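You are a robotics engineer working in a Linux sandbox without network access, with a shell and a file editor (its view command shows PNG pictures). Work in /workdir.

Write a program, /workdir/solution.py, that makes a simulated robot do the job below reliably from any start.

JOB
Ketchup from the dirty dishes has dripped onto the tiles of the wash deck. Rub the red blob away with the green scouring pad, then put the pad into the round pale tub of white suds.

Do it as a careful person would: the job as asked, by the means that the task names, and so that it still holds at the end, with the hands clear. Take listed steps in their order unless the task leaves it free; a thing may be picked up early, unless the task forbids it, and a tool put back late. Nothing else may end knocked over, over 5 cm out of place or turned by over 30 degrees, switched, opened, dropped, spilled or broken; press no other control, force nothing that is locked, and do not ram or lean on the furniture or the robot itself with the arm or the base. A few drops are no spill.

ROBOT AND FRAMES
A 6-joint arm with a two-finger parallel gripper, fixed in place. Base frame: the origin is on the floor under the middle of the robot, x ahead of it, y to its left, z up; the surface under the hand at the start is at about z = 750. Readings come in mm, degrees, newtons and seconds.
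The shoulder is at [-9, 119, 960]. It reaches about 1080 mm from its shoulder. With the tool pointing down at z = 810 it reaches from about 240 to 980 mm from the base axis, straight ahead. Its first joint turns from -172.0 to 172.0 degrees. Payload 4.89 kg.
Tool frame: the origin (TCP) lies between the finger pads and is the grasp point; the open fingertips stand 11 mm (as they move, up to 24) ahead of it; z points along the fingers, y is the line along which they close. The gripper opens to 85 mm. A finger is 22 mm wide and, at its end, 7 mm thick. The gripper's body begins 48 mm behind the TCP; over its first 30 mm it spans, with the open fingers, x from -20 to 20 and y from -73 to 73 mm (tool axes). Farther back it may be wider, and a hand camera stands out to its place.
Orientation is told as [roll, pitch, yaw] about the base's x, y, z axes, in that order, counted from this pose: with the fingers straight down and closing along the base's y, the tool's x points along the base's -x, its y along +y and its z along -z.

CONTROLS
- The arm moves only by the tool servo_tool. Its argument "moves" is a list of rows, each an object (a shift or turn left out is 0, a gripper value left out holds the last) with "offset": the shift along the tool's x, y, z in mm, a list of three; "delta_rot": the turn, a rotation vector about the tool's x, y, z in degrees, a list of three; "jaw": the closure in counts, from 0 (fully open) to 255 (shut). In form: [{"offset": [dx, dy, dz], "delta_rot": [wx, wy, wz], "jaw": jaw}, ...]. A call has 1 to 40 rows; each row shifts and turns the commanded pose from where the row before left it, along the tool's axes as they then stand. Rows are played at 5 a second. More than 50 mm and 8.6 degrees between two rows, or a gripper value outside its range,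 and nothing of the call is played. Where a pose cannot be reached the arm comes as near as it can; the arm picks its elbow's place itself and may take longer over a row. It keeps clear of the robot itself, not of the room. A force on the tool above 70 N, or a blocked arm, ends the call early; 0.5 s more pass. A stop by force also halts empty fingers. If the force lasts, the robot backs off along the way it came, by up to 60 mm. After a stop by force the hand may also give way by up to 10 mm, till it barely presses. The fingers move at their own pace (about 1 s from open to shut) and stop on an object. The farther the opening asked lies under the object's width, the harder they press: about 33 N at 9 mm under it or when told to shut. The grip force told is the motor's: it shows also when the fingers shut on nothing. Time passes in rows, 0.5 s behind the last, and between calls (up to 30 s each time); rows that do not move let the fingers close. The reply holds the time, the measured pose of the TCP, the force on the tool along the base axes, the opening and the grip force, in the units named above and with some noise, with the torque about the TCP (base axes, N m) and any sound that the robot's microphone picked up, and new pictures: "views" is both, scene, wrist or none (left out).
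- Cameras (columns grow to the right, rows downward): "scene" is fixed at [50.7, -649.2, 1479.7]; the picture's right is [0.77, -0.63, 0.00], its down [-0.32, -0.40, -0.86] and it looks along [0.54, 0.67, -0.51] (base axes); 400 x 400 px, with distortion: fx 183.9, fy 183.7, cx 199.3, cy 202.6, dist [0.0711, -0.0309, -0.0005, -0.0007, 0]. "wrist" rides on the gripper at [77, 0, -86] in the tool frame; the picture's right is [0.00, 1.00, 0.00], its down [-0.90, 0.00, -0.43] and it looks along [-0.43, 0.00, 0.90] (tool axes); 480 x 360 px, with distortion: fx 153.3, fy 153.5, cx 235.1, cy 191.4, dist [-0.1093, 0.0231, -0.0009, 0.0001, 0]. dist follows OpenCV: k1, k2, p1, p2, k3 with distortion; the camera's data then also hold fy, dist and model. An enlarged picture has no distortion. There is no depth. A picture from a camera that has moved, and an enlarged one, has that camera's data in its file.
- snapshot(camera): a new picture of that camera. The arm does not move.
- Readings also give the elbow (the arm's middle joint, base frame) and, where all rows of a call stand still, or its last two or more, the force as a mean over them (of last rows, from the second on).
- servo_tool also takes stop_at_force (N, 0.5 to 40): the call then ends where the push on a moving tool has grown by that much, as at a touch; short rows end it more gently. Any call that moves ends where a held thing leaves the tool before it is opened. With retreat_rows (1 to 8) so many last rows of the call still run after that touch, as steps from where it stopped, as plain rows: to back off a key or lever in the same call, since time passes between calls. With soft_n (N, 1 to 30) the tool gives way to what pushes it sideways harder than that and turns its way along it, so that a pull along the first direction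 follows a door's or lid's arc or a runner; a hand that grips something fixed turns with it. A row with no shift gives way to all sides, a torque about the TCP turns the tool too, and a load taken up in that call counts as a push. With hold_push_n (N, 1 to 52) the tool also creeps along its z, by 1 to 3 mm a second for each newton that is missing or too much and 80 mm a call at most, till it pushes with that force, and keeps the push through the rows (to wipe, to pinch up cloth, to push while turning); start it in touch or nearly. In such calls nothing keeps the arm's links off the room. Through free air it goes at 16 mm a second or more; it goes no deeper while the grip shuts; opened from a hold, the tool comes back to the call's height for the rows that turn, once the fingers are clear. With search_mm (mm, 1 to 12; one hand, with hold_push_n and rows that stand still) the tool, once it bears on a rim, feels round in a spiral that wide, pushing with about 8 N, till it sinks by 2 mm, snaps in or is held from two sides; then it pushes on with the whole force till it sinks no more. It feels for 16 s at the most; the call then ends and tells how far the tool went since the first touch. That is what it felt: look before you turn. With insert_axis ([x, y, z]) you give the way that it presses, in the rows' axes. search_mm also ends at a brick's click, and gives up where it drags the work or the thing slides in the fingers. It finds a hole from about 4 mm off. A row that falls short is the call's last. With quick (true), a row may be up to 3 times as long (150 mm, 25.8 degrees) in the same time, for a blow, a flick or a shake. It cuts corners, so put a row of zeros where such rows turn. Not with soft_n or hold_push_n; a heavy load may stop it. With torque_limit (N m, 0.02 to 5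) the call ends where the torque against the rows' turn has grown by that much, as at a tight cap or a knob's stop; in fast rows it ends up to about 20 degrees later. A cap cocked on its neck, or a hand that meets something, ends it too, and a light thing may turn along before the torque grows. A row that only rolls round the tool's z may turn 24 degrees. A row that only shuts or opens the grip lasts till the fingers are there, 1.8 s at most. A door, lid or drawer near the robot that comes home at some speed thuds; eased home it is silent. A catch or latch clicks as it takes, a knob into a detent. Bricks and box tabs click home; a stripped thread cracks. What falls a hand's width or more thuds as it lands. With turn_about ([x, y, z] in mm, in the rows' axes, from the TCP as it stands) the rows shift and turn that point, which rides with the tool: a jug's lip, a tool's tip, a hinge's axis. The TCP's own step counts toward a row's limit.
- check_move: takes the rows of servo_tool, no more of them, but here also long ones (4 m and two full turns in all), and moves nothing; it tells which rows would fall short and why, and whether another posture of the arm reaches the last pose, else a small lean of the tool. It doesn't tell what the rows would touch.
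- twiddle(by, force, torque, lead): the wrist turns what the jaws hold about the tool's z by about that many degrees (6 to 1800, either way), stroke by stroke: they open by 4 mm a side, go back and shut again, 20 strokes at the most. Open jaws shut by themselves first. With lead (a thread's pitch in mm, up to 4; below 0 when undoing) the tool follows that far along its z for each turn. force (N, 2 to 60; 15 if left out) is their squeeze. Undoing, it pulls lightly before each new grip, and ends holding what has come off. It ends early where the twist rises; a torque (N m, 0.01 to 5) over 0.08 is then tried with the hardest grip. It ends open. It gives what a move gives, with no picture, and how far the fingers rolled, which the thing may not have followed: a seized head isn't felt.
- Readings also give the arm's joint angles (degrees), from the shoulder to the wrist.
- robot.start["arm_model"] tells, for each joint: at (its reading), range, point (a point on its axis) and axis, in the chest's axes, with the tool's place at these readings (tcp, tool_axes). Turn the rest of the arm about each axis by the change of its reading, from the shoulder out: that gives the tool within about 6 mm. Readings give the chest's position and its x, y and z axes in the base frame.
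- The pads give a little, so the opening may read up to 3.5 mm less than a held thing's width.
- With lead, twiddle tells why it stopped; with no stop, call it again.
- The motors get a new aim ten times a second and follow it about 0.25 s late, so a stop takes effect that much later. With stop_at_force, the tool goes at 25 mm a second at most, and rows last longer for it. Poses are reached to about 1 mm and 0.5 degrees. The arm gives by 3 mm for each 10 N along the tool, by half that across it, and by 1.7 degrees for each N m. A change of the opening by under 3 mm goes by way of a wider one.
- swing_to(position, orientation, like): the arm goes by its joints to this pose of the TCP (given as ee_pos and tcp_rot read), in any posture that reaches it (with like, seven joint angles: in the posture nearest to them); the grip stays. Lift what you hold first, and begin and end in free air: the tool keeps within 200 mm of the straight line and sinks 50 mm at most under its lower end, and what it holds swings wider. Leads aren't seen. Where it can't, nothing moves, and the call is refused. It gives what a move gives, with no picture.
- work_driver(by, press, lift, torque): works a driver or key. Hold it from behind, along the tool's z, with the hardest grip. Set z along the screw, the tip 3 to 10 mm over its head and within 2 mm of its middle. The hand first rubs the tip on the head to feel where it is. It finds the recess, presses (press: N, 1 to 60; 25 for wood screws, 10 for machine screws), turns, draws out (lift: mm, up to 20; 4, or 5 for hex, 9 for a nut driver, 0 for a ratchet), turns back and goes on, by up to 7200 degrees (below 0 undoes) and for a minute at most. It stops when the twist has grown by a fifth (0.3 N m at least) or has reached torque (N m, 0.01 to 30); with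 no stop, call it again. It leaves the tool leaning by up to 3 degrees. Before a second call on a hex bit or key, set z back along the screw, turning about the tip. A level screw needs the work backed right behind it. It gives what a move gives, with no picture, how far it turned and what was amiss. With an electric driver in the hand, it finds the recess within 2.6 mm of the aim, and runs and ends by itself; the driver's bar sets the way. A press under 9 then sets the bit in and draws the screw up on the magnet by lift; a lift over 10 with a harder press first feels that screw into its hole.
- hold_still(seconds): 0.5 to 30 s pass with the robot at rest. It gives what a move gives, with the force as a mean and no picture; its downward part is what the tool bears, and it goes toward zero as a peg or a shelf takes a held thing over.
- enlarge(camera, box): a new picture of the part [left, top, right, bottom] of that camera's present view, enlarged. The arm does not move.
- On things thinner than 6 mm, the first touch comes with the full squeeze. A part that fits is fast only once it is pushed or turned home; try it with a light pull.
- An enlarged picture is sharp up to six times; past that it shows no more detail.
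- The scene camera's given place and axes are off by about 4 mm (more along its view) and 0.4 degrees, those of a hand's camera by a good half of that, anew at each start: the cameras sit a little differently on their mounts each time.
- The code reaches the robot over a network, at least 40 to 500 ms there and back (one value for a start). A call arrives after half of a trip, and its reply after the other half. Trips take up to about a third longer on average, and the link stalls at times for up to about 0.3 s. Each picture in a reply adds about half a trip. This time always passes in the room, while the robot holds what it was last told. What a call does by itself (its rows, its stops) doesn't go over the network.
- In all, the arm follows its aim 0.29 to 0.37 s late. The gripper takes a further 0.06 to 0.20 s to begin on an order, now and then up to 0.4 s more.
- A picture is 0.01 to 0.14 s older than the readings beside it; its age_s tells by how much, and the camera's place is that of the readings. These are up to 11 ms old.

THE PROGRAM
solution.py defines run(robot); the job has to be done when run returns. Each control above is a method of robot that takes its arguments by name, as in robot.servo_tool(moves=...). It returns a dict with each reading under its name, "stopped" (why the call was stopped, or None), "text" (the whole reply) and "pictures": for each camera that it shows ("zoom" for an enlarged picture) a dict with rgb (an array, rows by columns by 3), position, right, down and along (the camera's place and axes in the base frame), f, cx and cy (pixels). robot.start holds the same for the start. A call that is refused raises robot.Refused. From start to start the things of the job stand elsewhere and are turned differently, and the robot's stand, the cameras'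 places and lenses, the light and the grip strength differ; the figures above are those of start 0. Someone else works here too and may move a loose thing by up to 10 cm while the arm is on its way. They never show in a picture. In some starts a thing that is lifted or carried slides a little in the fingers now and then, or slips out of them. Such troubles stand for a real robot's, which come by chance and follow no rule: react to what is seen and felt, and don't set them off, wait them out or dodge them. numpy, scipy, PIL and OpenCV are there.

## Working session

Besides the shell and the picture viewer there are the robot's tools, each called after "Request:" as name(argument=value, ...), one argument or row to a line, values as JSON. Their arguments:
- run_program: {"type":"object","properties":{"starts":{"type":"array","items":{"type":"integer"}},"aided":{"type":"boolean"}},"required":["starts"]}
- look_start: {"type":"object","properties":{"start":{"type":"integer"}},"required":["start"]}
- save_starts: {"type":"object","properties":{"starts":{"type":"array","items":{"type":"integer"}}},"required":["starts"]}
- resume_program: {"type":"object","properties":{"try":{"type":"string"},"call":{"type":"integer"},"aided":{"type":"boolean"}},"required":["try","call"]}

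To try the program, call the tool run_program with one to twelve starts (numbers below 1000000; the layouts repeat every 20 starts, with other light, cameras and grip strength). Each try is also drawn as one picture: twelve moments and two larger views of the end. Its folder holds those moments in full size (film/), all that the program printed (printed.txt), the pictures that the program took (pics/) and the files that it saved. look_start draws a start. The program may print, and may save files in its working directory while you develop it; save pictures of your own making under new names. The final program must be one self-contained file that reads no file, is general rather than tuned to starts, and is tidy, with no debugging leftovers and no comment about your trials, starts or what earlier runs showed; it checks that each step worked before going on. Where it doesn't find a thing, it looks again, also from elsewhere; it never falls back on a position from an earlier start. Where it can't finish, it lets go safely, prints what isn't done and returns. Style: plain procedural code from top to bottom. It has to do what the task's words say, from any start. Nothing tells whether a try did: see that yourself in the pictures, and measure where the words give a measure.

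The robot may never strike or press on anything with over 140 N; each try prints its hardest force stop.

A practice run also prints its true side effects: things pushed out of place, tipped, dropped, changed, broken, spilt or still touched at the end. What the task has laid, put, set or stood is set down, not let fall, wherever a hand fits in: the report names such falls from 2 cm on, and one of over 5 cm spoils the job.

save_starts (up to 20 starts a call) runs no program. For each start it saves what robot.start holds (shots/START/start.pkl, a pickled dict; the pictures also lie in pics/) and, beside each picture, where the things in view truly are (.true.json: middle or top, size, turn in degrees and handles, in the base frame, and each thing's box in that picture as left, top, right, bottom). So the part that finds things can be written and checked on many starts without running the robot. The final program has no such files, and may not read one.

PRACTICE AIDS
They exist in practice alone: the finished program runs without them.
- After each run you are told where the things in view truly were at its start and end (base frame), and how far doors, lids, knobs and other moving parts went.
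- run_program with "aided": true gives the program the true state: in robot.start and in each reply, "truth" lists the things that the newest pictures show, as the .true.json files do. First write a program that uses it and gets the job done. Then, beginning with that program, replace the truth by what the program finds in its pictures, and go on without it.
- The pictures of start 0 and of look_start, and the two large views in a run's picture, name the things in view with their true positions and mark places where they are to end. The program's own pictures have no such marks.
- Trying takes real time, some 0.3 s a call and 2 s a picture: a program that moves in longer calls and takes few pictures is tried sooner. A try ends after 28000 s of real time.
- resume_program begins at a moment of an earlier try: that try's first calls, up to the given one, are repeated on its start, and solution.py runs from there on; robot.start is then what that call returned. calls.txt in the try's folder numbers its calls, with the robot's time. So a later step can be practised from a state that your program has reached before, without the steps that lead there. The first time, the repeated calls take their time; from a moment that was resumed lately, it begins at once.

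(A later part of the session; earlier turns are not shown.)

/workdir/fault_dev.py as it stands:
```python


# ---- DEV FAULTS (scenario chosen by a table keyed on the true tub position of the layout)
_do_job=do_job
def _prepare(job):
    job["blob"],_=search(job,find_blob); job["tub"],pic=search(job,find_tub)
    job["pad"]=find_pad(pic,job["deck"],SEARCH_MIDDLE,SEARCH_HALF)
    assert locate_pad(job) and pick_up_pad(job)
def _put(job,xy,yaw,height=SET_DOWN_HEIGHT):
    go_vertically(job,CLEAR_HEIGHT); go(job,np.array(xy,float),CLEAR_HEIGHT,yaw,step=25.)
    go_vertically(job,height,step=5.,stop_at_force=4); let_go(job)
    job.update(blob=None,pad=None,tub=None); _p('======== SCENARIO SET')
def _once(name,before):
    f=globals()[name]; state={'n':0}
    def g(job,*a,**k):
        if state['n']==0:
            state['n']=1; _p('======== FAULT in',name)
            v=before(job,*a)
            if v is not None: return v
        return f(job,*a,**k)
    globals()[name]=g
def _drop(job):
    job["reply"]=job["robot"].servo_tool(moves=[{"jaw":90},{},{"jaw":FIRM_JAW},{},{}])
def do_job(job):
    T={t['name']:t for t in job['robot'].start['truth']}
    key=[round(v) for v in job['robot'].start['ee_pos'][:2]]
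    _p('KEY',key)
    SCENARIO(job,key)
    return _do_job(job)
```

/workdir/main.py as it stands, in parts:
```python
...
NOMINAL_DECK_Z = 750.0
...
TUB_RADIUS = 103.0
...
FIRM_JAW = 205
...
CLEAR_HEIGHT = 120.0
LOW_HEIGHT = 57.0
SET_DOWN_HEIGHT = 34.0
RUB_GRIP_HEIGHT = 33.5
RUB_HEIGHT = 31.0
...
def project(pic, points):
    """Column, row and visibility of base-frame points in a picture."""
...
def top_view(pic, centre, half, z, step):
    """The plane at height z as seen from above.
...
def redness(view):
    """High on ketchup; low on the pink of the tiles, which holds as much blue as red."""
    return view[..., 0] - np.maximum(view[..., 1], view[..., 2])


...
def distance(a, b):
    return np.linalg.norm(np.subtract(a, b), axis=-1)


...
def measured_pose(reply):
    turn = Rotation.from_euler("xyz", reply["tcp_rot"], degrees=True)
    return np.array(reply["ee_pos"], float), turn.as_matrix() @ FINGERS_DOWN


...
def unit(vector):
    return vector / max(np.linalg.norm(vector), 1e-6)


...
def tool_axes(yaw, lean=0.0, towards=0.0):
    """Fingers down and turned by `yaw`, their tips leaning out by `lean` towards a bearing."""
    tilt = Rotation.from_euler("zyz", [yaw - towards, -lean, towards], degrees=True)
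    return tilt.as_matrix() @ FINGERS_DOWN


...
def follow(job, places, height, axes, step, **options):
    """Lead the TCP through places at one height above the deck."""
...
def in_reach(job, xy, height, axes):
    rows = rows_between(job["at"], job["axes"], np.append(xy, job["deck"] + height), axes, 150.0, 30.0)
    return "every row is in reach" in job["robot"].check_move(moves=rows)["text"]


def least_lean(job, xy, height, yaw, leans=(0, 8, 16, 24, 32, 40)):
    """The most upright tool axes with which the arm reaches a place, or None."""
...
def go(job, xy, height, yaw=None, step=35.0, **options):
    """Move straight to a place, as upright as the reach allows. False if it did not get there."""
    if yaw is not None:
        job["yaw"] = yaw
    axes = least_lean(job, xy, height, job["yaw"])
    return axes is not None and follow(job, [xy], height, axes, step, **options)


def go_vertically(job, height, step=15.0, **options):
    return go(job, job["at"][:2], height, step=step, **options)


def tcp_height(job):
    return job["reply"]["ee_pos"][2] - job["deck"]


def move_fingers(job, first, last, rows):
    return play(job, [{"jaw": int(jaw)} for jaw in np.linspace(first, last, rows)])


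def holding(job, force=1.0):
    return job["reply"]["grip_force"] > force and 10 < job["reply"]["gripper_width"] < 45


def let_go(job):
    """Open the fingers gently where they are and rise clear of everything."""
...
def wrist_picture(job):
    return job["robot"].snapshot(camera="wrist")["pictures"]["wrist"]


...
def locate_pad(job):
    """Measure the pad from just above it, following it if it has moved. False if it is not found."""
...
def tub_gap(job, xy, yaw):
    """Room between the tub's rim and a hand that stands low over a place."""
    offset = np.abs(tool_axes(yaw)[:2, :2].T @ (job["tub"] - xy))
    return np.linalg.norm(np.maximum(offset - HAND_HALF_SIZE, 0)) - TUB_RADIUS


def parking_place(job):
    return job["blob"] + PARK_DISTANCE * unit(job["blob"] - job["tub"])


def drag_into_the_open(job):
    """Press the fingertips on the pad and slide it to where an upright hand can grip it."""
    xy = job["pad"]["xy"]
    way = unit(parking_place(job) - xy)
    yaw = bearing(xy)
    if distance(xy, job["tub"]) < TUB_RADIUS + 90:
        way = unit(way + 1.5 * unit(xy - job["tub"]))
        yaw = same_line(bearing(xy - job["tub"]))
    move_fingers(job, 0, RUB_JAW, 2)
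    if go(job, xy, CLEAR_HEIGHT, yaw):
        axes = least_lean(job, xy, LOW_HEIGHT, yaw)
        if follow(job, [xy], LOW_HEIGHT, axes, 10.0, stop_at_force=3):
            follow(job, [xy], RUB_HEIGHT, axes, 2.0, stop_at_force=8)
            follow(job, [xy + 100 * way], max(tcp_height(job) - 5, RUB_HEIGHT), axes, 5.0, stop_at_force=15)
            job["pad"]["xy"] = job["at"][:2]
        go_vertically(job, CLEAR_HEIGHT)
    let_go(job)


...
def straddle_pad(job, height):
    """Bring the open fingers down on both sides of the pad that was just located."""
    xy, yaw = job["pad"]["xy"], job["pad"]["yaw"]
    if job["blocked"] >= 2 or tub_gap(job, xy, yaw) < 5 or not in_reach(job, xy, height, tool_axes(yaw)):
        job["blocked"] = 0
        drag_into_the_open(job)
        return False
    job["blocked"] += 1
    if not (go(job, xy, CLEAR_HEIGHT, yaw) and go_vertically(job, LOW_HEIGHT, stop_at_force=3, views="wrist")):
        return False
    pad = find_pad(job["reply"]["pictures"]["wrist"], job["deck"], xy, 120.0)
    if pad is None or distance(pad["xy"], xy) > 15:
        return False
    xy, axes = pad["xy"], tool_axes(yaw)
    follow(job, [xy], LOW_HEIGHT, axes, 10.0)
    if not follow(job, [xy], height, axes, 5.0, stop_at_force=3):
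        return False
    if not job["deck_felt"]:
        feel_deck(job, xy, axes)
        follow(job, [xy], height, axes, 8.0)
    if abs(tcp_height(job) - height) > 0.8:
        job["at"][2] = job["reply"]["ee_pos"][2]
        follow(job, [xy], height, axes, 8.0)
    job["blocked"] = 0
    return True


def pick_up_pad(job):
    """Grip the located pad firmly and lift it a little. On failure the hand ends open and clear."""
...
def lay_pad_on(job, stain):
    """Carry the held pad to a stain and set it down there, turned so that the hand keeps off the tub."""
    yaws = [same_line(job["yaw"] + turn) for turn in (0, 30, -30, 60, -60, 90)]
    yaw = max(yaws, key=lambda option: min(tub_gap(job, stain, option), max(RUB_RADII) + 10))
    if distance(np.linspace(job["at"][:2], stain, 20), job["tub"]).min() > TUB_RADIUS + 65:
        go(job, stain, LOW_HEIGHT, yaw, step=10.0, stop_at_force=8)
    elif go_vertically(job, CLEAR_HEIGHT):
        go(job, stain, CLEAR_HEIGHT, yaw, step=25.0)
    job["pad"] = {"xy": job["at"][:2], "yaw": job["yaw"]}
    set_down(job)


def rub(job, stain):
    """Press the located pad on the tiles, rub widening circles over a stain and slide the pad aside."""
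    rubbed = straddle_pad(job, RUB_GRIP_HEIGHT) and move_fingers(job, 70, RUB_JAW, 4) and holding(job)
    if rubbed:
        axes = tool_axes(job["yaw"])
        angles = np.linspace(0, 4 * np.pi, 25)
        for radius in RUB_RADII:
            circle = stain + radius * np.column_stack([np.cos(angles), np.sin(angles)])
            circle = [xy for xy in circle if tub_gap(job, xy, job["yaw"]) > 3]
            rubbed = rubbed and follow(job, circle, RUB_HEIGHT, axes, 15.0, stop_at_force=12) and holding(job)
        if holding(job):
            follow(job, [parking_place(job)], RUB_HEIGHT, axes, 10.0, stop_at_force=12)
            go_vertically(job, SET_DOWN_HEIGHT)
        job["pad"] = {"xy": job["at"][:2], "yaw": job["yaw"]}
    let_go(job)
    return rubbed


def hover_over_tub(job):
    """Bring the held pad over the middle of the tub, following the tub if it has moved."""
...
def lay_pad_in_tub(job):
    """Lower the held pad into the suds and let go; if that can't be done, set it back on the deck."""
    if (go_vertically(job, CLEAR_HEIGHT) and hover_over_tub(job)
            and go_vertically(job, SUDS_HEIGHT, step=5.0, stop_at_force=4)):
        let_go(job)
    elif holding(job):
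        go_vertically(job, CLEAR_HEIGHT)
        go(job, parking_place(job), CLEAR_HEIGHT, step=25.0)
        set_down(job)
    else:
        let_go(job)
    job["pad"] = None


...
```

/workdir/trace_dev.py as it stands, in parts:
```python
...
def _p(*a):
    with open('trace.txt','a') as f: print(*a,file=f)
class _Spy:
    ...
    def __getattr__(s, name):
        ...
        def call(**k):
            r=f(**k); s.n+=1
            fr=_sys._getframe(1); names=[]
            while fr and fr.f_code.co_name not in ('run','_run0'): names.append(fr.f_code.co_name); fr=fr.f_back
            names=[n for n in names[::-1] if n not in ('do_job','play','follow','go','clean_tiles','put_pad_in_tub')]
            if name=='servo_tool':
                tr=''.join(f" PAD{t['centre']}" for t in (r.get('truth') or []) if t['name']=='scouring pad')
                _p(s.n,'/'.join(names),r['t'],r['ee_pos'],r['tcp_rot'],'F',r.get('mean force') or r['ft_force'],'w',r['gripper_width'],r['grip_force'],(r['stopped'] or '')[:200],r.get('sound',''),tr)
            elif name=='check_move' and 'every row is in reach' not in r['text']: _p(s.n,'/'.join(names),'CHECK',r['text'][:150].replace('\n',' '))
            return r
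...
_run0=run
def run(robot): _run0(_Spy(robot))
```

```bash
cd /workdir && for s in 3 4 9 8 7; do echo "--- $s"; grep -A11 FAULT runs/014_start$s/trace.txt | cut -c1-250; done; echo --- 12; grep -E "find_stain|rub [0-9]|lay_pad_on" runs/014_start12/trace.txt | cut -c1-170; echo --- 1;  grep -E "drag" runs/014_start1/trace.txt | grep -v CHECK| cut -c1-200
```

```text
--- 3
======== FAULT in lay_pad_on
26 g/f 39.0 [801.7, 152.5, 805.7] [-0.1, -0.2, -18.1] F [-0.37, -0.15, -0.49] w 18.1 8.2    PAD[803.0, 151.0, 798.0]
27 g/f/_drop 42.1 [801.8, 152.4, 805.9] [-0.1, -0.2, -18.1] F [-0.08, -0.17, 0.0] w 16.6 1.9    PAD[805.0, 163.0, 770.0]
29 g/lay_pad_on 48.3 [700.5, 98.7, 807.9] [0.0, -0.2, -18.1] F [-0.05, 0.05, -0.11] w 16.6 1.5    PAD[706.0, 109.0, 771.0]
31 g/lay_pad_on/set_down/go_vertically 50.6 [700.0, 98.2, 791.8] [-0.1, -0.3, -18.1] F [-0.2, -1.7, 2.9] w 16.2 1.1 stopped in row 6: the force on the tool changed by as much as was asked; the commanded pose now lies on the row's line, as far along a
32 g/lay_pad_on/set_down/let_go/move_fingers 54.1 [700.1, 99.0, 791.2] [0.0, -0.3, -18.1] F [-0.14, -0.42, 1.1] w 85.2 0.0    PAD[714.0, 138.0, 761.0]
34 g/lay_pad_on/set_down/let_go/go_vertically 56.9 [700.3, 98.3, 868.6] [0.0, -0.3, -18.1] F [-0.29, -0.17, 0.17] w 85.2 0.1    PAD[714.0, 138.0, 761.0]
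36 locate_pad 58.8 [682.4, 95.4, 868.5] [0.0, -0.3, -18.1] F [-0.35, -0.21, -0.1] w 85.2 0.0    PAD[714.0, 138.0, 761.0]
    find_tub -> None
    find_pad -> {'xy': array([710.1, 135.2]), 'yaw': np.float64(-22.038409471641366)}
39 locate_pad 61.5 [690.0, 131.5, 869.9] [0.0, -0.3, -22.3] F [0.13, 0.37, -0.14] w 85.2 0.1    PAD[714.0, 138.0, 761.0]
    find_tub -> None
--- 4
======== FAULT in hover_over_tub
74 lay_pad_in_tub/g/f 180.7 [732.0, -31.2, 868.1] [0.0, 0.0, -17.6] F [0.16, -0.55, 0.21] w 18.5 7.4    PAD[732.0, -32.0, 861.0]
75 lay_pad_in_tub/g/f/_drop 184.9 [731.9, -31.1, 867.9] [0.0, 0.0, -17.6] F [0.04, -0.07, -0.02] w 16.8 3.1    PAD[731.0, -25.0, 835.0]
77 lay_pad_in_tub/g/hover_over_tub 188.5 [792.0, -168.8, 868.4] [0.0, 0.0, -17.6] F [0.16, -0.33, 0.31] w 16.3 2.4    PAD[790.0, -162.0, 836.0]
    find_tub -> [ 796.5 -168.5]
79 lay_pad_in_tub/go_vertically 194.0 [792.1, -169.0, 803.3] [0.0, 0.0, -17.6] F [-0.23, -0.11, 0.39] w 16.6 2.9    PAD[790.0, -162.0, 771.0]
80 lay_pad_in_tub/let_go/move_fingers 197.7 [792.0, -168.9, 802.7] [0.0, 0.0, -17.6] F [-0.01, -0.01, 0.18] w 85.2 0.0    PAD[792.0, -157.0, 795.0]
82 lay_pad_in_tub/let_go/go_vertically 201.0 [790.8, -169.2, 869.0] [0.0, 0.0, -17.6] F [0.32, 0.02, 0.45] w 85.2 0.0    PAD[792.0, -158.0, 797.0]
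84 search 204.7 [789.5, 39.1, 1083.6] [0.5, -8.1, -0.1] F [-0.08, 0.27, 0.05] w 85.2 0.1    PAD[792.0, -158.0, 797.0]
    find_tub -> [ 792.  -170.5]
    pad_lies_in_tub -> True
--- 9
======== FAULT in hover_over_tub
75 lay_pad_in_tub/g/f 169.4 [838.7, 21.6, 870.4] [0.0, 0.1, 16.5] F [0.45, -0.15, 0.31] w 19.1 7.7    PAD[839.0, 21.0, 862.0]
76 lay_pad_in_tub/g/f/_drop 173.0 [838.7, 21.7, 870.3] [0.0, 0.1, 16.5] F [-0.02, 0.13, 0.08] w 15.9 1.0    PAD[836.0, 31.0, 830.0]
78 lay_pad_in_tub/g/hover_over_tub 175.1 [862.6, -6.9, 869.8] [-0.1, 0.2, 16.4] F [0.7, -0.4, -0.4] w 19.7 0.0 stopped in row 4: the held thing left the tool; the commanded pose is now the measured one   PAD[892.0, -23.0, 803.0]
79 lay_pad_in_tub/let_go/move_fingers 179.0 [861.8, -5.1, 870.4] [-0.1, 0.2, 16.4] F [-0.08, -0.05, -0.11] w 85.1 0.0    PAD[895.0, -26.0, 798.0]
81 search 182.1 [791.9, 41.2, 1084.9] [0.2, -7.9, -0.2] F [-0.66, -0.04, 0.14] w 85.1 0.1    PAD[895.0, -26.0, 796.0]
    find_tub -> [912. -58.]
    pad_lies_in_tub -> True
--- 8
======== FAULT in pick_up_pad
15 g/pick_up_pad/straddle_pad 18.4 [883.0, 108.9, 869.8] [0.0, -0.1, -18.1] F [0.42, -0.22, 0.28] w 85.5 0.1    PAD[905.0, 155.0, 761.0]
17 g/pick_up_pad/straddle_pad/go_vertically 22.5 [883.6, 108.0, 806.5] [0.0, -0.1, -18.1] F [-0.33, -0.23, -0.08] w 85.5 0.2    PAD[905.0, 155.0, 761.0]
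    find_pad -> {'xy': array([903.1, 153.2]), 'yaw': np.float64(-19.30244395326725)}
19 g/pick_up_pad/set_down/let_go/go_vertically 25.3 [885.2, 109.7, 868.5] [0.0, -0.1, -18.1] F [-0.22, -0.12, 0.26] w 85.5 0.1    PAD[905.0, 155.0, 761.0]
21 locate_pad 27.1 [864.6, 106.3, 869.2] [0.0, -0.1, -18.1] F [-0.66, 0.19, -0.42] w 85.5 0.1    PAD[905.0, 155.0, 761.0]
    find_tub -> None
    find_pad -> {'xy': array([903.4, 153.4]), 'yaw': np.float64(-16.045863596475787)}
24 locate_pad 29.9 [884.1, 151.2, 869.1] [0.1, -0.1, -16.1] F [0.08, 0.16, 0.16] w 85.5 0.1    PAD[905.0, 155.0, 761.0]
    find_tub -> None
    find_pad -> {'xy': array([903.9, 154. ]), 'yaw': np.float64(-18.546516289771695)}
28 g/pick_up_pad/straddle_pad 32.9 [904.8, 154.4, 868.7] [0.1, -0.1, -18.6] F [0.47, 0.2, 0.31] w 85.5 0.1    PAD[905.0, 155.0, 761.0]
--- 7
======== FAULT in lay_pad_in_tub
73 g/lay_pad_in_tub/go_vertically 155.2 [628.1, 253.3, 869.5] [0.2, 0.0, -15.3] F [-0.51, 0.15, 0.13] w 19.7 7.3    PAD[628.0, 252.0, 861.0]
75 g/lay_pad_in_tub/hover_over_tub 159.8 [759.3, -95.8, 869.5] [0.2, 0.0, -15.3] F [0.19, -0.17, 0.15] w 19.7 7.1    PAD[759.0, -97.0, 861.0]
    find_tub -> None
77 g/lay_pad_in_tub/hover_over_tub 162.5 [829.1, -95.8, 920.0] [0.2, 0.0, -15.3] F [0.0, 0.22, 0.21] w 19.7 7.3    PAD[829.0, -97.0, 911.0]
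    find_tub -> [ 864.  -103.5]
80 g/lay_pad_in_tub/hover_over_tub 165.3 [863.3, -103.2, 869.7] [0.2, 0.0, -15.3] F [0.62, 0.06, -0.27] w 19.7 7.4    PAD[863.0, -104.0, 861.0]
    find_tub -> [ 863.5 -104. ]
82 g/lay_pad_in_tub/go_vertically 170.0 [864.1, -103.4, 803.9] [0.2, 0.0, -15.3] F [-0.27, 0.1, -0.08] w 19.7 7.2    PAD[864.0, -104.0, 795.0]
83 g/lay_pad_in_tub/let_go/move_fingers 173.7 [864.1, -103.4, 804.1] [0.2, 0.0, -15.3] F [0.07, 0.11, 0.21] w 85.4 0.0    PAD[864.0, -107.0, 798.0]
85 g/lay_pad_in_tub/let_go/go_vertically 176.2 [864.2, -103.4, 869.4] [0.2, 0.0, -15.3] F [-0.07, -0.06, 0.23] w 85.4 0.0    PAD[864.0, -107.0, 797.0]
87 search 179.2 [789.9, 39.2, 1084.4] [0.5, -8.1, -0.2] F [-0.3, 0.3, 0.64] w 85.4 0.2    PAD[864.0, -107.0, 797.0]
--- 12
    find_stain -> [700.2  53. ]
26 lay_pad_on 47.7 [709.6, 109.4, 806.8] [-0.1, -0.1, -18.8] F [-0.15, -0.3, -0.06] w 20.0 7.4    PAD[711.0, 108.0, 799.0]
28 lay_pad_on/set_down/go_vertically 50.4 [709.4, 110.5, 783.0] [0.0, -0.1, -18.8] F [0.02, 0.1, -0.16] w 20.0 7.3    PAD[710.0, 109.0, 775.0]
29 lay_pad_on/set_down/let_go/move_fingers 54.1 [709.4, 110.5, 783.0] [-0.1, -0.1, -18.8] F [0.19, 0.07, 0.08] w 85.2 0.1    PAD[713.0, 107.0, 761.0]
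31 lay_pad_on/set_down/let_go/go_vertically 57.0 [710.5, 109.1, 869.4] [0.0, -0.1, -18.8] F [0.17, -0.17, 0.17] w 85.2 0.0    PAD[713.0, 107.0, 761.0]
44 rub 81.7 [717.3, 111.3, 783.0] [-0.1, -0.2, -21.6] F [-1.05, -1.26, 2.91] w 31.9 4.0    PAD[716.0, 110.0, 760.0]
45 rub 92.3 [726.9, 109.9, 781.6] [-0.1, -0.2, -21.6] F [-0.79, -1.12, 2.8] w 32.2 4.1    PAD[726.0, 107.0, 760.0]
46 rub 108.0 [737.8, 109.8, 782.5] [-0.1, -0.2, -21.6] F [-0.34, -1.09, 2.83] w 32.2 4.0    PAD[738.0, 107.0, 760.0]
47 rub 113.2 [671.6, 178.6, 781.2] [0.0, -0.3, -21.6] F [1.08, -0.4, 2.91] w 32.2 4.1    PAD[674.0, 176.0, 760.0]
    find_stain -> [700.6  52.2]
70 lay_pad_on 153.2 [700.7, 52.5, 806.3] [0.0, 0.1, -53.5] F [-0.22, -0.01, -0.13] w 19.8 7.8    PAD[701.0, 50.0, 798.0]
72 lay_pad_on/set_down/go_vertically 155.9 [700.5, 52.4, 783.2] [0.0, 0.1, -53.5] F [0.13, -0.05, -0.24] w 19.8 6.9    PAD[700.0, 50.0, 775.0]
73 lay_pad_on/set_down/let_go/move_fingers 159.4 [700.6, 52.4, 783.2] [0.0, 0.1, -53.5] F [0.13, 0.1, -0.07] w 85.2 0.1    PAD[701.0, 47.0, 761.0]
75 lay_pad_on/set_down/let_go/go_vertically 162.3 [700.4, 51.4, 869.1] [0.0, 0.1, -53.5] F [-0.29, -0.14, 0.15] w 85.2 0.0    PAD[701.0, 47.0, 761.0]
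88 rub 186.8 [708.9, 52.1, 782.1] [0.0, 0.0, -53.5] F [-0.92, -0.91, 2.73] w 31.9 4.2    PAD[708.0, 50.0, 760.0]
89 rub 197.4 [718.8, 53.2, 781.4] [0.0, 0.0, -53.5] F [-0.57, -1.05, 2.63] w 31.9 4.0    PAD[718.0, 50.0, 760.0]
90 rub 213.1 [728.8, 51.6, 781.0] [-0.1, 0.0, -53.5] F [-0.34, -1.57, 2.77] w 31.9 4.7    PAD[728.0, 48.0, 760.0]
91 rub 220.0 [670.1, 179.4, 780.7] [0.0, 0.0, -53.5] F [0.4, -1.14, 2.7] w 31.9 4.2    PAD[671.0, 176.0, 760.0]
    find_stain -> None
--- 1
52 pick_up_pad/straddle_pad/drag_into_the_open/move_fingers 58.3 [967.5, 274.0, 870.6] [5.2, -6.2, -25.4] F [0.04, -0.1, -0.02] w 29.5 0.0    PAD[990.0, 284.0, 761.0]
56 pick_up_pad/straddle_pad/drag_into_the_open 60.9 [990.9, 282.8, 869.9] [0.0, -16.0, 16.0] F [-0.15, 0.43, -0.07] w 29.5 0.0    PAD[990.0, 284.0, 761.0]
60 pick_up_pad/straddle_pad/drag_into_the_open 64.6 [989.9, 282.1, 807.4] [0.0, -16.0, 15.9] F [0.14, -0.09, -0.21] w 29.5 0.1    PAD[990.0, 284.0, 761.0]
61 pick_up_pad/straddle_pad/drag_into_the_open 68.2 [991.2, 282.1, 786.5] [0.0, -16.3, 15.9] F [-0.87, 0.26, 7.21] w 30.2 0.7    PAD[991.0, 284.0, 759.0]
62 pick_up_pad/straddle_pad/drag_into_the_open 73.5 [893.1, 257.1, 779.2] [0.1, -16.0, 16.0] F [-0.72, 0.32, 1.22] w 30.2 0.5    PAD[910.0, 279.0, 785.0]
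64 pick_up_pad/straddle_pad/drag_into_the_open/go_vertically 75.8 [893.1, 256.8, 867.9] [-0.1, -0.2, 16.0] F [-0.43, -0.09, 0.05] w 29.5 0.1    PAD[952.0, 307.0, 761.0]
65 pick_up_pad/straddle_pad/drag_into_the_open/let_go/move_fingers 79.2 [893.2, 256.7, 867.8] [-0.1, -0.2, 16.0] F [-0.05, 0.09, 0.07] w 84.8 0.0    PAD[952.0, 307.0, 761.0]
74 pick_up_pad/straddle_pad/drag_into_the_open/move_fingers 88.1 [932.6, 298.0, 869.9] [-4.0, -6.8, 47.6] F [0.12, -0.01, -0.01] w 29.8 0.1    PAD[952.0, 307.0, 761.0]
77 pick_up_pad/straddle_pad/drag_into_the_open 90.2 [953.4, 308.3, 868.9] [-0.3, -8.1, 18.1] F [-0.42, 0.09, 0.55] w 29.8 0.1    PAD[952.0, 307.0, 761.0]
80 pick_up_pad/straddle_pad/drag_into_the_open 93.8 [953.3, 307.1, 806.5] [-0.3, -8.1, 18.1] F [0.09, -0.05, -0.13] w 29.8 0.0    PAD[952.0, 307.0, 761.0]
81 pick_up_pad/straddle_pad/drag_into_the_open 97.5 [953.6, 307.4, 785.2] [-0.3, -8.3, 18.1] F [-0.12, 0.52, 7.54] w 30.0 0.3    PAD[952.0, 307.0, 759.0]
82 pick_up_pad/straddle_pad/drag_into_the_open 102.7 [862.5, 274.3, 784.3] [-0.4, -8.9, 18.1] F [5.15, 1.68, 11.05] w 30.0 0.5    PAD[870.0, 276.0, 759.0]
84 pick_up_pad/straddle_pad/drag_into_the_open/go_vertically 105.0 [860.0, 272.3, 864.6] [0.2, 0.8, 17.7] F [-0.08, 0.17, 0.14] w 30.0 0.1    PAD[846.0, 280.0, 761.0]
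85 pick_up_pad/straddle_pad/drag_into_the_open/let_go/move_fingers 108.5 [860.0, 272.4, 864.5] [0.2, 0.8, 17.7] F [0.14, 0.08, -0.01] w 84.8 0.0    PAD[846.0, 280.0, 761.0]
```

```bash
cd /workdir && cat > exp_drag.py <<'EOF'

def run(robot):
    at, axes = measured_pose(robot.start)
    job = {"robot": robot, "reply": robot.start, "at": at, "axes": axes, "yaw": 0.0,
           "deck": NOMINAL_DECK_Z, "deck_felt": False, "blocked": 0, "blob": None, "pad": None, "tub": None}
    jaw,h={373:(165,38),532:(165,41),499:(120,38),542:(120,41),567:(200,38),570:(200,35)}[round(at[0])]
    def pad():
        r=robot.snapshot(camera='scene')
        return np.array([t for t in r['truth'] if t['name']=='scouring pad'][0]['centre'])
    def truth():
        return np.array([t for t in job['reply']['truth'] if t['name']=='scouring pad'][0]['centre'])
    go(job,(860,200),200,0.); move_fingers(job,0,jaw,2)
    for lean,way,yaw in ((0,(-1,0),15),(0,(0,1),-80),(16,(-1,-.2),15),(0,(1,0),0),(32,(-1,-.2),15),(0,(1,-.3),60),(24,(-1,0),15)):
        p=truth(); way=unit(np.array(way,float)); ax=tool_axes(yaw,lean,15)
        xy=p[:2]
        follow(job,[xy],80,ax,30.); follow(job,[xy],LOW_HEIGHT,ax,10.); follow(job,[xy],h,ax,3.); F0=job['reply']['mean force']
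        follow(job,[xy+80*way],h,ax,5.); F=job['reply']['mean force']; w=job['reply']['gripper_width'],job['reply']['grip_force']
        follow(job,[xy+80*way],80,ax,8.); q=truth()
        print(jaw,h,'lean',lean,'F0',F0[2],'F',F[2],w,'moved',round((q-p)[:2]@way),'side',round(np.cross(np.append(way,0),q-p)[2]),(job['reply']['stopped'] or '')[:40])
EOF
cat main.py exp_drag.py > solution.py
```

```text
(no output)
```

Request:
run_program(
  starts=[0,1,2,3,4,5],
  aided=true,
)

```text
start 0: the program ran to its end; ended at 108 s after 38 calls; force stops 0; side effects: none; picture: runs/015_start0/film.png
truly, at the start (base frame, mm): scouring pad middle [905.0, 155.0, 761.0]; soap tub middle [784.0, -229.0, 787.0], turned -2.0 degrees
truly, at the end (base frame, mm): scouring pad middle [754.0, 183.0, 761.0]; soap tub middle [784.0, -229.0, 787.0], turned -2.0 degrees; ladle middle [1074.0, 90.0, 854.0], turned -84.0 degrees; wash basin middle [1160.0, 13.0, 805.0], turned -90.0 degrees
165 38 lean 0 F0 3.9 F 3.65 (30.6, 0.4) moved 77 side 0 
165 38 lean 0 F0 4.17 F 4.88 (30.6, 1.0) moved 77 side -1 
165 38 lean 16 F0 3.88 F 4.0 (30.6, 0.7) moved 77 side -1 
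165 38 lean 0 F0 4.14 F 4.54 (30.6, 0.0) moved 77 side 0 
165 38 lean 32 F0 3.93 F 4.27 (30.6, 0.1) moved 74 side -2 
165 38 lean 0 F0 4.86 F 4.06 (30.6, 0.5) moved 79 side 1 
165 38 lean 24 F0 4.7 F 3.43 (30.6, 0.2) moved 79 side 0

start 1: the program ran to its end; ended at 97 s after 38 calls; force stops 0; side effects: none; picture: runs/015_start1/film.png
truly, at the start (base frame, mm): scouring pad middle [905.0, 205.0, 761.0]; soap tub middle [884.0, -54.0, 787.0], turned -96.0 degrees
truly, at the end (base frame, mm): scouring pad middle [751.0, 233.0, 761.0]; soap tub middle [884.0, -54.0, 787.0], turned -96.0 degrees; ladle middle [1074.0, 140.0, 854.0], turned -84.0 degrees; wash basin middle [1160.0, 63.0, 805.0], turned -90.0 degrees
165 41 lean 0 F0 2.57 F 2.18 (30.0, 0.9) moved 79 side -1 
165 41 lean 0 F0 2.28 F 2.06 (30.0, 0.3) moved 77 side 0 
165 41 lean 16 F0 2.39 F 2.45 (30.0, 0.7) moved 76 side 0 
165 41 lean 0 F0 2.4 F 2.78 (30.0, 0.9) moved 76 side 0 
165 41 lean 32 F0 2.5 F 2.88 (29.5, 0.4) moved 75 side -2 
165 41 lean 0 F0 3.5 F 3.44 (30.0, 1.1) moved 78 side 0 
165 41 lean 24 F0 3.08 F 2.82 (29.8, 0.4) moved 77 side 0

start 2: the program ran to its end; ended at 115 s after 38 calls; force stops 0; side effects: none; picture: runs/015_start2/film.png
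truly, at the start (base frame, mm): scouring pad middle [905.0, 205.0, 761.0]; soap tub middle [818.0, -130.0, 787.0], turned 16.0 degrees
truly, at the end (base frame, mm): scouring pad middle [751.0, 229.0, 761.0]; soap tub middle [818.0, -130.0, 787.0], turned 16.0 degrees; ladle middle [1074.0, 140.0, 854.0], turned -84.0 degrees; wash basin middle [1160.0, 63.0, 805.0], turned -90.0 degrees
120 38 lean 0 F0 1.82 F 1.68 (45.0, 0.4) moved 79 side 0 
120 38 lean 0 F0 1.1 F 1.68 (45.0, 1.0) moved 76 side -2 
120 38 lean 16 F0 2.17 F 2.22 (45.0, 0.5) moved 76 side -1 
120 38 lean 0 F0 1.55 F 2.04 (45.0, 0.0) moved 77 side -1 
120 38 lean 32 F0 2.36 F 2.25 (45.0, 0.4) moved 78 side 0 
120 38 lean 0 F0 2.12 F 1.85 (45.0, 0.8) moved 79 side 0 
120 38 lean 24 F0 2.4 F 1.74 (45.0, 0.6) moved 78 side -1

start 3: the program ran to its end; ended at 107 s after 38 calls; force stops 0; side effects: none; picture: runs/015_start3/film.png
truly, at the start (base frame, mm): scouring pad middle [905.0, 205.0, 761.0]; soap tub middle [799.0, -122.0, 787.0], turned 174.0 degrees
truly, at the end (base frame, mm): scouring pad middle [748.0, 232.0, 761.0]; soap tub middle [799.0, -122.0, 787.0], turned 174.0 degrees; ladle middle [1074.0, 140.0, 854.0], turned -84.0 degrees; wash basin middle [1160.0, 63.0, 805.0], turned -90.0 degrees
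120 41 lean 0 F0 1.6 F 0.92 (45.2, 0.1) moved 79 side -1 
120 41 lean 0 F0 0.36 F 0.42 (45.2, 0.5) moved 78 side -1 
120 41 lean 16 F0 1.06 F 1.18 (45.2, 0.3) moved 77 side 0 
120 41 lean 0 F0 0.8 F 0.95 (45.2, 0.4) moved 78 side 0 
120 41 lean 32 F0 1.08 F 1.17 (45.2, 0.7) moved 80 side -1 
120 41 lean 0 F0 1.59 F 1.74 (45.2, 0.7) moved 79 side 0 
120 41 lean 24 F0 2.01 F 1.33 (45.2, 0.4) moved 78 side -1

start 4: the program ran to its end; ended at 123 s after 38 calls; force stops 0; side effects: none; picture: runs/015_start4/film.png
truly, at the start (base frame, mm): scouring pad middle [905.0, 155.0, 761.0]; soap tub middle [793.0, -169.0, 787.0], turned -119.0 degrees
truly, at the end (base frame, mm): scouring pad middle [751.0, 181.0, 761.0]; soap tub middle [793.0, -169.0, 787.0], turned -119.0 degrees; ladle middle [1074.0, 90.0, 854.0], turned -84.0 degrees; wash basin middle [1160.0, 13.0, 805.0], turned -90.0 degrees
200 38 lean 0 F0 5.29 F 4.5 (18.0, 0.3) moved 77 side -1 
200 38 lean 0 F0 4.75 F 4.69 (18.0, 0.1) moved 76 side 0 
200 38 lean 16 F0 4.99 F 4.96 (18.0, 0.3) moved 77 side 0 
200 38 lean 0 F0 5.31 F 5.76 (18.0, 0.6) moved 76 side 0 
200 38 lean 32 F0 4.57 F 5.17 (18.0, 0.2) moved 75 side -1 
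200 38 lean 0 F0 5.46 F 6.01 (18.8, 0.8) moved 77 side -1 
200 38 lean 24 F0 4.39 F 4.73 (18.1, 0.2) moved 77 side -1

start 5: the program ran to its end; ended at 108 s after 38 calls; force stops 0; side effects: none; picture: runs/015_start5/film.png
truly, at the start (base frame, mm): scouring pad middle [905.0, 205.0, 761.0]; soap tub middle [813.0, -148.0, 787.0], turned -152.0 degrees
truly, at the end (base frame, mm): scouring pad middle [743.0, 194.0, 764.0]; soap tub middle [813.0, -148.0, 787.0], turned -152.0 degrees; ladle middle [1074.0, 140.0, 854.0], turned -84.0 degrees
200 35 lean 0 F0 6.63 F 7.5 (18.4, 0.5) moved 78 side -2 
200 35 lean 0 F0 7.92 F 0.08 (18.4, 0.0) moved 5 side -3 
200 35 lean 16 F0 6.88 F 7.4 (18.4, 0.5) moved 77 side 1 
200 35 lean 0 F0 7.32 F 13.24 (20.3, 1.1) moved 31 side 43 
200 35 lean 32 F0 5.08 F 6.92 (18.3, 0.0) moved 78 side 1 
200 35 lean 0 F0 6.21 F 7.46 (19.3, 1.4) moved 77 side 1 
200 35 lean 24 F0 6.18 F 0.01 (18.2, 0.0) moved 41 side 8
```

```bash
cd /workdir && python3 - <<'EOF'
s=open('main.py').read()
def rep(a,b):
    global s
    assert s.count(a)==1,a
    s=s.replace(a,b)
rep("SET_DOWN_HEIGHT = 34.0\n","DRAG_HEIGHT = 40.0\nSET_DOWN_HEIGHT = 34.0\n")
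rep('''    if go(job, xy, CLEAR_HEIGHT, yaw):
        axes = least_lean(job, xy, LOW_HEIGHT, yaw)
        if follow(job, [xy], LOW_HEIGHT, axes, 10.0, stop_at_force=3):
            follow(job, [xy], RUB_HEIGHT, axes, 2.0, stop_at_force=8)
            follow(job, [xy + 100 * way], max(tcp_height(job) - 5, RUB_HEIGHT), axes, 5.0, stop_at_force=15)
            job["pad"]["xy"] = job["at"][:2]
        go_vertically(job, CLEAR_HEIGHT)
    let_go(job)
''','''    if go(job, xy, CLEAR_HEIGHT, yaw):
        axes = job["axes"]
        if (follow(job, [xy], LOW_HEIGHT, axes, 10.0, stop_at_force=3)
                and follow(job, [xy], DRAG_HEIGHT, axes, 3.0, stop_at_force=7)):
            follow(job, [xy + 100 * way], DRAG_HEIGHT, axes, 5.0, stop_at_force=7)
            job["pad"]["xy"] = job["at"][:2]
        go_vertically(job, CLEAR_HEIGHT)
    let_go(job)
''')
rep('"""Press the fingertips on the pad and','"""Rest the fingertips lightly on the pad and')
rep('''    if job["blocked"] >= 2 or tub_gap(job, xy, yaw) < 5 or not in_reach(job, xy, height, tool_axes(yaw)):
''','''    too_far = not in_reach(job, xy + 10 * unit(xy), height, tool_axes(yaw))
    if too_far or tub_gap(job, xy, yaw) < 5 or job["blocked"] >= 2:
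''')
rep('''    """Bring the open fingers down on both sides of the pad that was just located."""
''','''    """Bring the open fingers down on both sides of the pad that was just located.

    A pad that is too far off or hemmed in is dragged into the open instead, for the next attempt.
    """
''')
rep('''    if distance(np.linspace(job["at"][:2], stain, 20), job["tub"]).min() > TUB_RADIUS + 65:
        go(job, stain, LOW_HEIGHT, yaw, step=10.0, stop_at_force=8)
    elif go_vertically(job, CLEAR_HEIGHT):
        go(job, stain, CLEAR_HEIGHT, yaw, step=25.0)
''','''    way_is_free = distance(np.linspace(job["at"][:2], stain, 20), job["tub"]).min() > TUB_RADIUS + 65
    arrived = way_is_free and go(job, stain, LOW_HEIGHT, yaw, step=10.0, stop_at_force=3)
    if not arrived and holding(job) and go_vertically(job, CLEAR_HEIGHT):
        go(job, stain, CLEAR_HEIGHT, yaw, step=25.0)
''')
s=s.replace("stop_at_force=12","stop_at_force=8")
rep('''    if (go_vertically(job, CLEAR_HEIGHT) and hover_over_tub(job)
''','''    if (go_vertically(job, CLEAR_HEIGHT) and holding(job, 4.0) and hover_over_tub(job)
''')
open('main.py','w').write(s)
f=open('fault_dev.py').read()
f=f.replace('[{"jaw":90},{},{"jaw":FIRM_JAW},{},{}]','[{"jaw":40},{},{},{},{"jaw":FIRM_JAW},{},{}]')
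f=f.replace("    assert locate_pad(job) and pick_up_pad(job)","    assert any(locate_pad(job) and pick_up_pad(job) for _ in range(3))")
open('fault_dev.py','w').write(f)
t=open('trace_dev.py').read()
t=t.replace("def run(robot): _run0(_Spy(robot))","""_dj=do_job
def do_job(job):
    v=_dj(job)
    if job['blob'] is not None:
        c=(job['blob']+parking_place(job))/2
        pic=wrist_picture(job); col,row,_=project(pic,[(c[0]+a,c[1]+b,750) for a in(-130,130) for b in(-130,130)])
        z=job['robot'].enlarge(camera='wrist',box=[max(0,int(col.min())),max(0,int(row.min())),int(col.max()),int(row.max())])['pictures']['zoom']
        view,xy,seen=top_view(z,c,130,750.5,.5); red=redness(cv2.GaussianBlur(view,(0,0),1.))*seen
        _p('FINALRED',round(float(red.max()),3),xy[np.unravel_index(red.argmax(),red.shape)]-job['blob'])
    return v
def run(robot): _run0(_Spy(robot))""").replace("('run','_run0')","('run','_run0')")
open('trace_dev.py','w').write(t)
EOF
cat > scen2.py <<'EOF'
def SCENARIO(job,key):
    x=key[0]
    def rimdrop(d):
        def f(job):
            go(job,job['tub']+d*unit(job['at'][:2]-job['tub']),CLEAR_HEIGHT); _drop(job)
        _once('hover_over_tub',f)
    def carrydrop(d,h=LOW_HEIGHT):
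        def f(job,stain):
            go_vertically(job,h); go(job,stain+d*unit(job['at'][:2]-stain),h); _drop(job)
        _once('lay_pad_on',f)
    if x==373: rimdrop(200)
    if x==532: _prepare(job); _put(job,(985,285),-20,38)
    if x==396: _prepare(job); _put(job,(1040,300),10,42)
    if x==499: rimdrop(135)
    if x==542: carrydrop(110)
    if x==567 and key[1]<0: rimdrop(112)
    if x==316: rimdrop(100)
    if x==570: carrydrop(42)
    if x==409: carrydrop(20,CLEAR_HEIGHT)
    if x==391: rimdrop(88)
    if x==575: pass
    if x==567 and key[1]>0: _prepare(job); _put(job,(1030,200),-75,42)
EOF
cat main.py fault_dev.py scen2.py trace_dev.py > solution.py
```

```text
(no output)
```

Request:
run_program(
  starts=[0,1,6,2,3,4,9,5,7,8,10,13],
  aided=true,
)

```text
start 0: the program ran to its end; ended at 209 s after 112 calls; force stops 0; side effects: none; picture: runs/016_start0/film.png
truly, at the start (base frame, mm): scouring pad middle [905.0, 155.0, 761.0]; soap tub middle [784.0, -229.0, 787.0], turned -2.0 degrees
truly, at the end (base frame, mm): scouring pad middle [782.0, -236.0, 798.0]; soap tub middle [784.0, -229.0, 787.0], turned -2.0 degrees; ladle middle [1074.0, 90.0, 854.0], turned -84.0 degrees
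Done: the tiles are clean and the pad is in the tub.

start 1: the program ran to its end; ended at 218 s after 135 calls; force stops 0; side effects: none; picture: runs/016_start1/film.png
truly, at the start (base frame, mm): scouring pad middle [905.0, 205.0, 761.0]; soap tub middle [884.0, -54.0, 787.0], turned -96.0 degrees
truly, at the end (base frame, mm): scouring pad middle [884.0, -55.0, 797.0]; soap tub middle [884.0, -54.0, 787.0], turned -96.0 degrees; ladle middle [1074.0, 140.0, 854.0], turned -84.0 degrees; deep plate middle [1169.0, 48.0, 848.0], turned -79.0 degrees
Done: the tiles are clean and the pad is in the tub.

start 6: the program ran to its end; ended at 271 s after 178 calls; force stops 0; side effects: none; picture: runs/016_start6/film.png
truly, at the start (base frame, mm): scouring pad middle [955.0, 255.0, 761.0]; soap tub middle [780.0, -58.0, 787.0], turned -102.0 degrees
truly, at the end (base frame, mm): scouring pad middle [787.0, -61.0, 797.0]; soap tub middle [780.0, -58.0, 787.0], turned -102.0 degrees
Done: the tiles are clean and the pad is in the tub.

start 2: the program ran to its end; ended at 266 s after 129 calls; force stops 0; side effects: none; picture: runs/016_start2/film.png
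truly, at the start (base frame, mm): scouring pad middle [905.0, 205.0, 761.0]; soap tub middle [818.0, -130.0, 787.0], turned 16.0 degrees
truly, at the end (base frame, mm): scouring pad middle [816.0, -136.0, 797.0]; soap tub middle [818.0, -130.0, 787.0], turned 16.0 degrees; ladle middle [1074.0, 140.0, 854.0], turned -84.0 degrees; deep plate middle [1169.0, 48.0, 848.0], turned -79.0 degrees; deep plate middle [1169.0, 48.0, 844.0], turned -90.0 degrees
Done: the tiles are clean and the pad is in the tub.

start 3: the program ran to its end; ended at 214 s after 111 calls; force stops 0; side effects: none; picture: runs/016_start3/film.png
truly, at the start (base frame, mm): scouring pad middle [905.0, 205.0, 761.0]; soap tub middle [799.0, -122.0, 787.0], turned 174.0 degrees
truly, at the end (base frame, mm): scouring pad middle [799.0, -125.0, 797.0]; soap tub middle [799.0, -122.0, 787.0], turned 174.0 degrees; ladle middle [1074.0, 140.0, 854.0], turned -84.0 degrees; deep plate middle [1169.0, 48.0, 848.0], turned -79.0 degrees
Done: the tiles are clean and the pad is in the tub.

start 4: the program ran to its end; ended at 295 s after 127 calls; force stops 0; side effects: none; picture: runs/016_start4/film.png
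truly, at the start (base frame, mm): scouring pad middle [905.0, 155.0, 761.0]; soap tub middle [793.0, -169.0, 787.0], turned -119.0 degrees
truly, at the end (base frame, mm): scouring pad middle [790.0, -168.0, 797.0]; soap tub middle [793.0, -169.0, 787.0], turned -119.0 degrees; ladle middle [1074.0, 90.0, 854.0], turned -84.0 degrees; deep plate middle [1169.0, -2.0, 848.0], turned -79.0 degrees
Done: the tiles are clean and the pad is in the tub.

start 9: the program ran to its end; ended at 276 s after 129 calls; force stops 0; side effects: none; picture: runs/016_start9/film.png
truly, at the start (base frame, mm): scouring pad middle [955.0, 205.0, 761.0]; soap tub middle [912.0, -57.0, 787.0], turned -2.0 degrees
truly, at the end (base frame, mm): scouring pad middle [911.0, -59.0, 797.0]; soap tub middle [912.0, -57.0, 787.0], turned -2.0 degrees
Done: the tiles are clean and the pad is in the tub.

start 5: the program ran to its end; ended at 199 s after 113 calls; force stops 0; side effects: none; picture: runs/016_start5/film.png
truly, at the start (base frame, mm): scouring pad middle [905.0, 205.0, 761.0]; soap tub middle [813.0, -148.0, 787.0], turned -152.0 degrees
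truly, at the end (base frame, mm): scouring pad middle [813.0, -148.0, 797.0]; soap tub middle [813.0, -148.0, 787.0], turned -152.0 degrees; ladle middle [1074.0, 140.0, 854.0], turned -84.0 degrees; deep plate middle [1169.0, 48.0, 848.0], turned -79.0 degrees
Done: the tiles are clean and the pad is in the tub.

start 7: the program ran to its end; ended at 211 s after 110 calls; force stops 0; side effects: none; picture: runs/016_start7/film.png
truly, at the start (base frame, mm): scouring pad middle [905.0, 255.0, 761.0]; soap tub middle [861.0, -104.0, 787.0], turned 22.0 degrees
truly, at the end (base frame, mm): scouring pad middle [858.0, -108.0, 797.0]; soap tub middle [861.0, -104.0, 787.0], turned 22.0 degrees
Done: the tiles are clean and the pad is in the tub.

start 8: the program ran to its end; ended at 177 s after 86 calls; force stops 0; side effects: none; picture: runs/016_start8/film.png
truly, at the start (base frame, mm): scouring pad middle [905.0, 155.0, 761.0]; soap tub middle [748.0, -142.0, 787.0], turned 89.0 degrees
truly, at the end (base frame, mm): scouring pad middle [740.0, -132.0, 797.0]; soap tub middle [748.0, -142.0, 787.0], turned 89.0 degrees; ladle middle [1074.0, 90.0, 854.0], turned -84.0 degrees; deep plate middle [1169.0, -2.0, 848.0], turned -79.0 degrees
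Done: the tiles are clean and the pad is in the tub.

start 10: the program ran to its end; ended at 173 s after 98 calls; force stops 0; side effects: none; picture: runs/016_start10/film.png
truly, at the start (base frame, mm): scouring pad middle [955.0, 255.0, 761.0]; soap tub middle [854.0, -52.0, 787.0], turned 107.0 degrees
truly, at the end (base frame, mm): scouring pad middle [853.0, -56.0, 797.0]; soap tub middle [854.0, -52.0, 787.0], turned 107.0 degrees
Done: the tiles are clean and the pad is in the tub.

start 13: the program ran to its end; ended at 263 s after 156 calls; force stops 0; side effects: none; picture: runs/016_start13/film.png
truly, at the start (base frame, mm): scouring pad middle [955.0, 255.0, 761.0]; soap tub middle [905.0, -82.0, 787.0], turned -72.0 degrees
truly, at the end (base frame, mm): scouring pad middle [904.0, -79.0, 797.0]; soap tub middle [905.0, -82.0, 787.0], turned -72.0 degrees
Done: the tiles are clean and the pad is in the tub.
```

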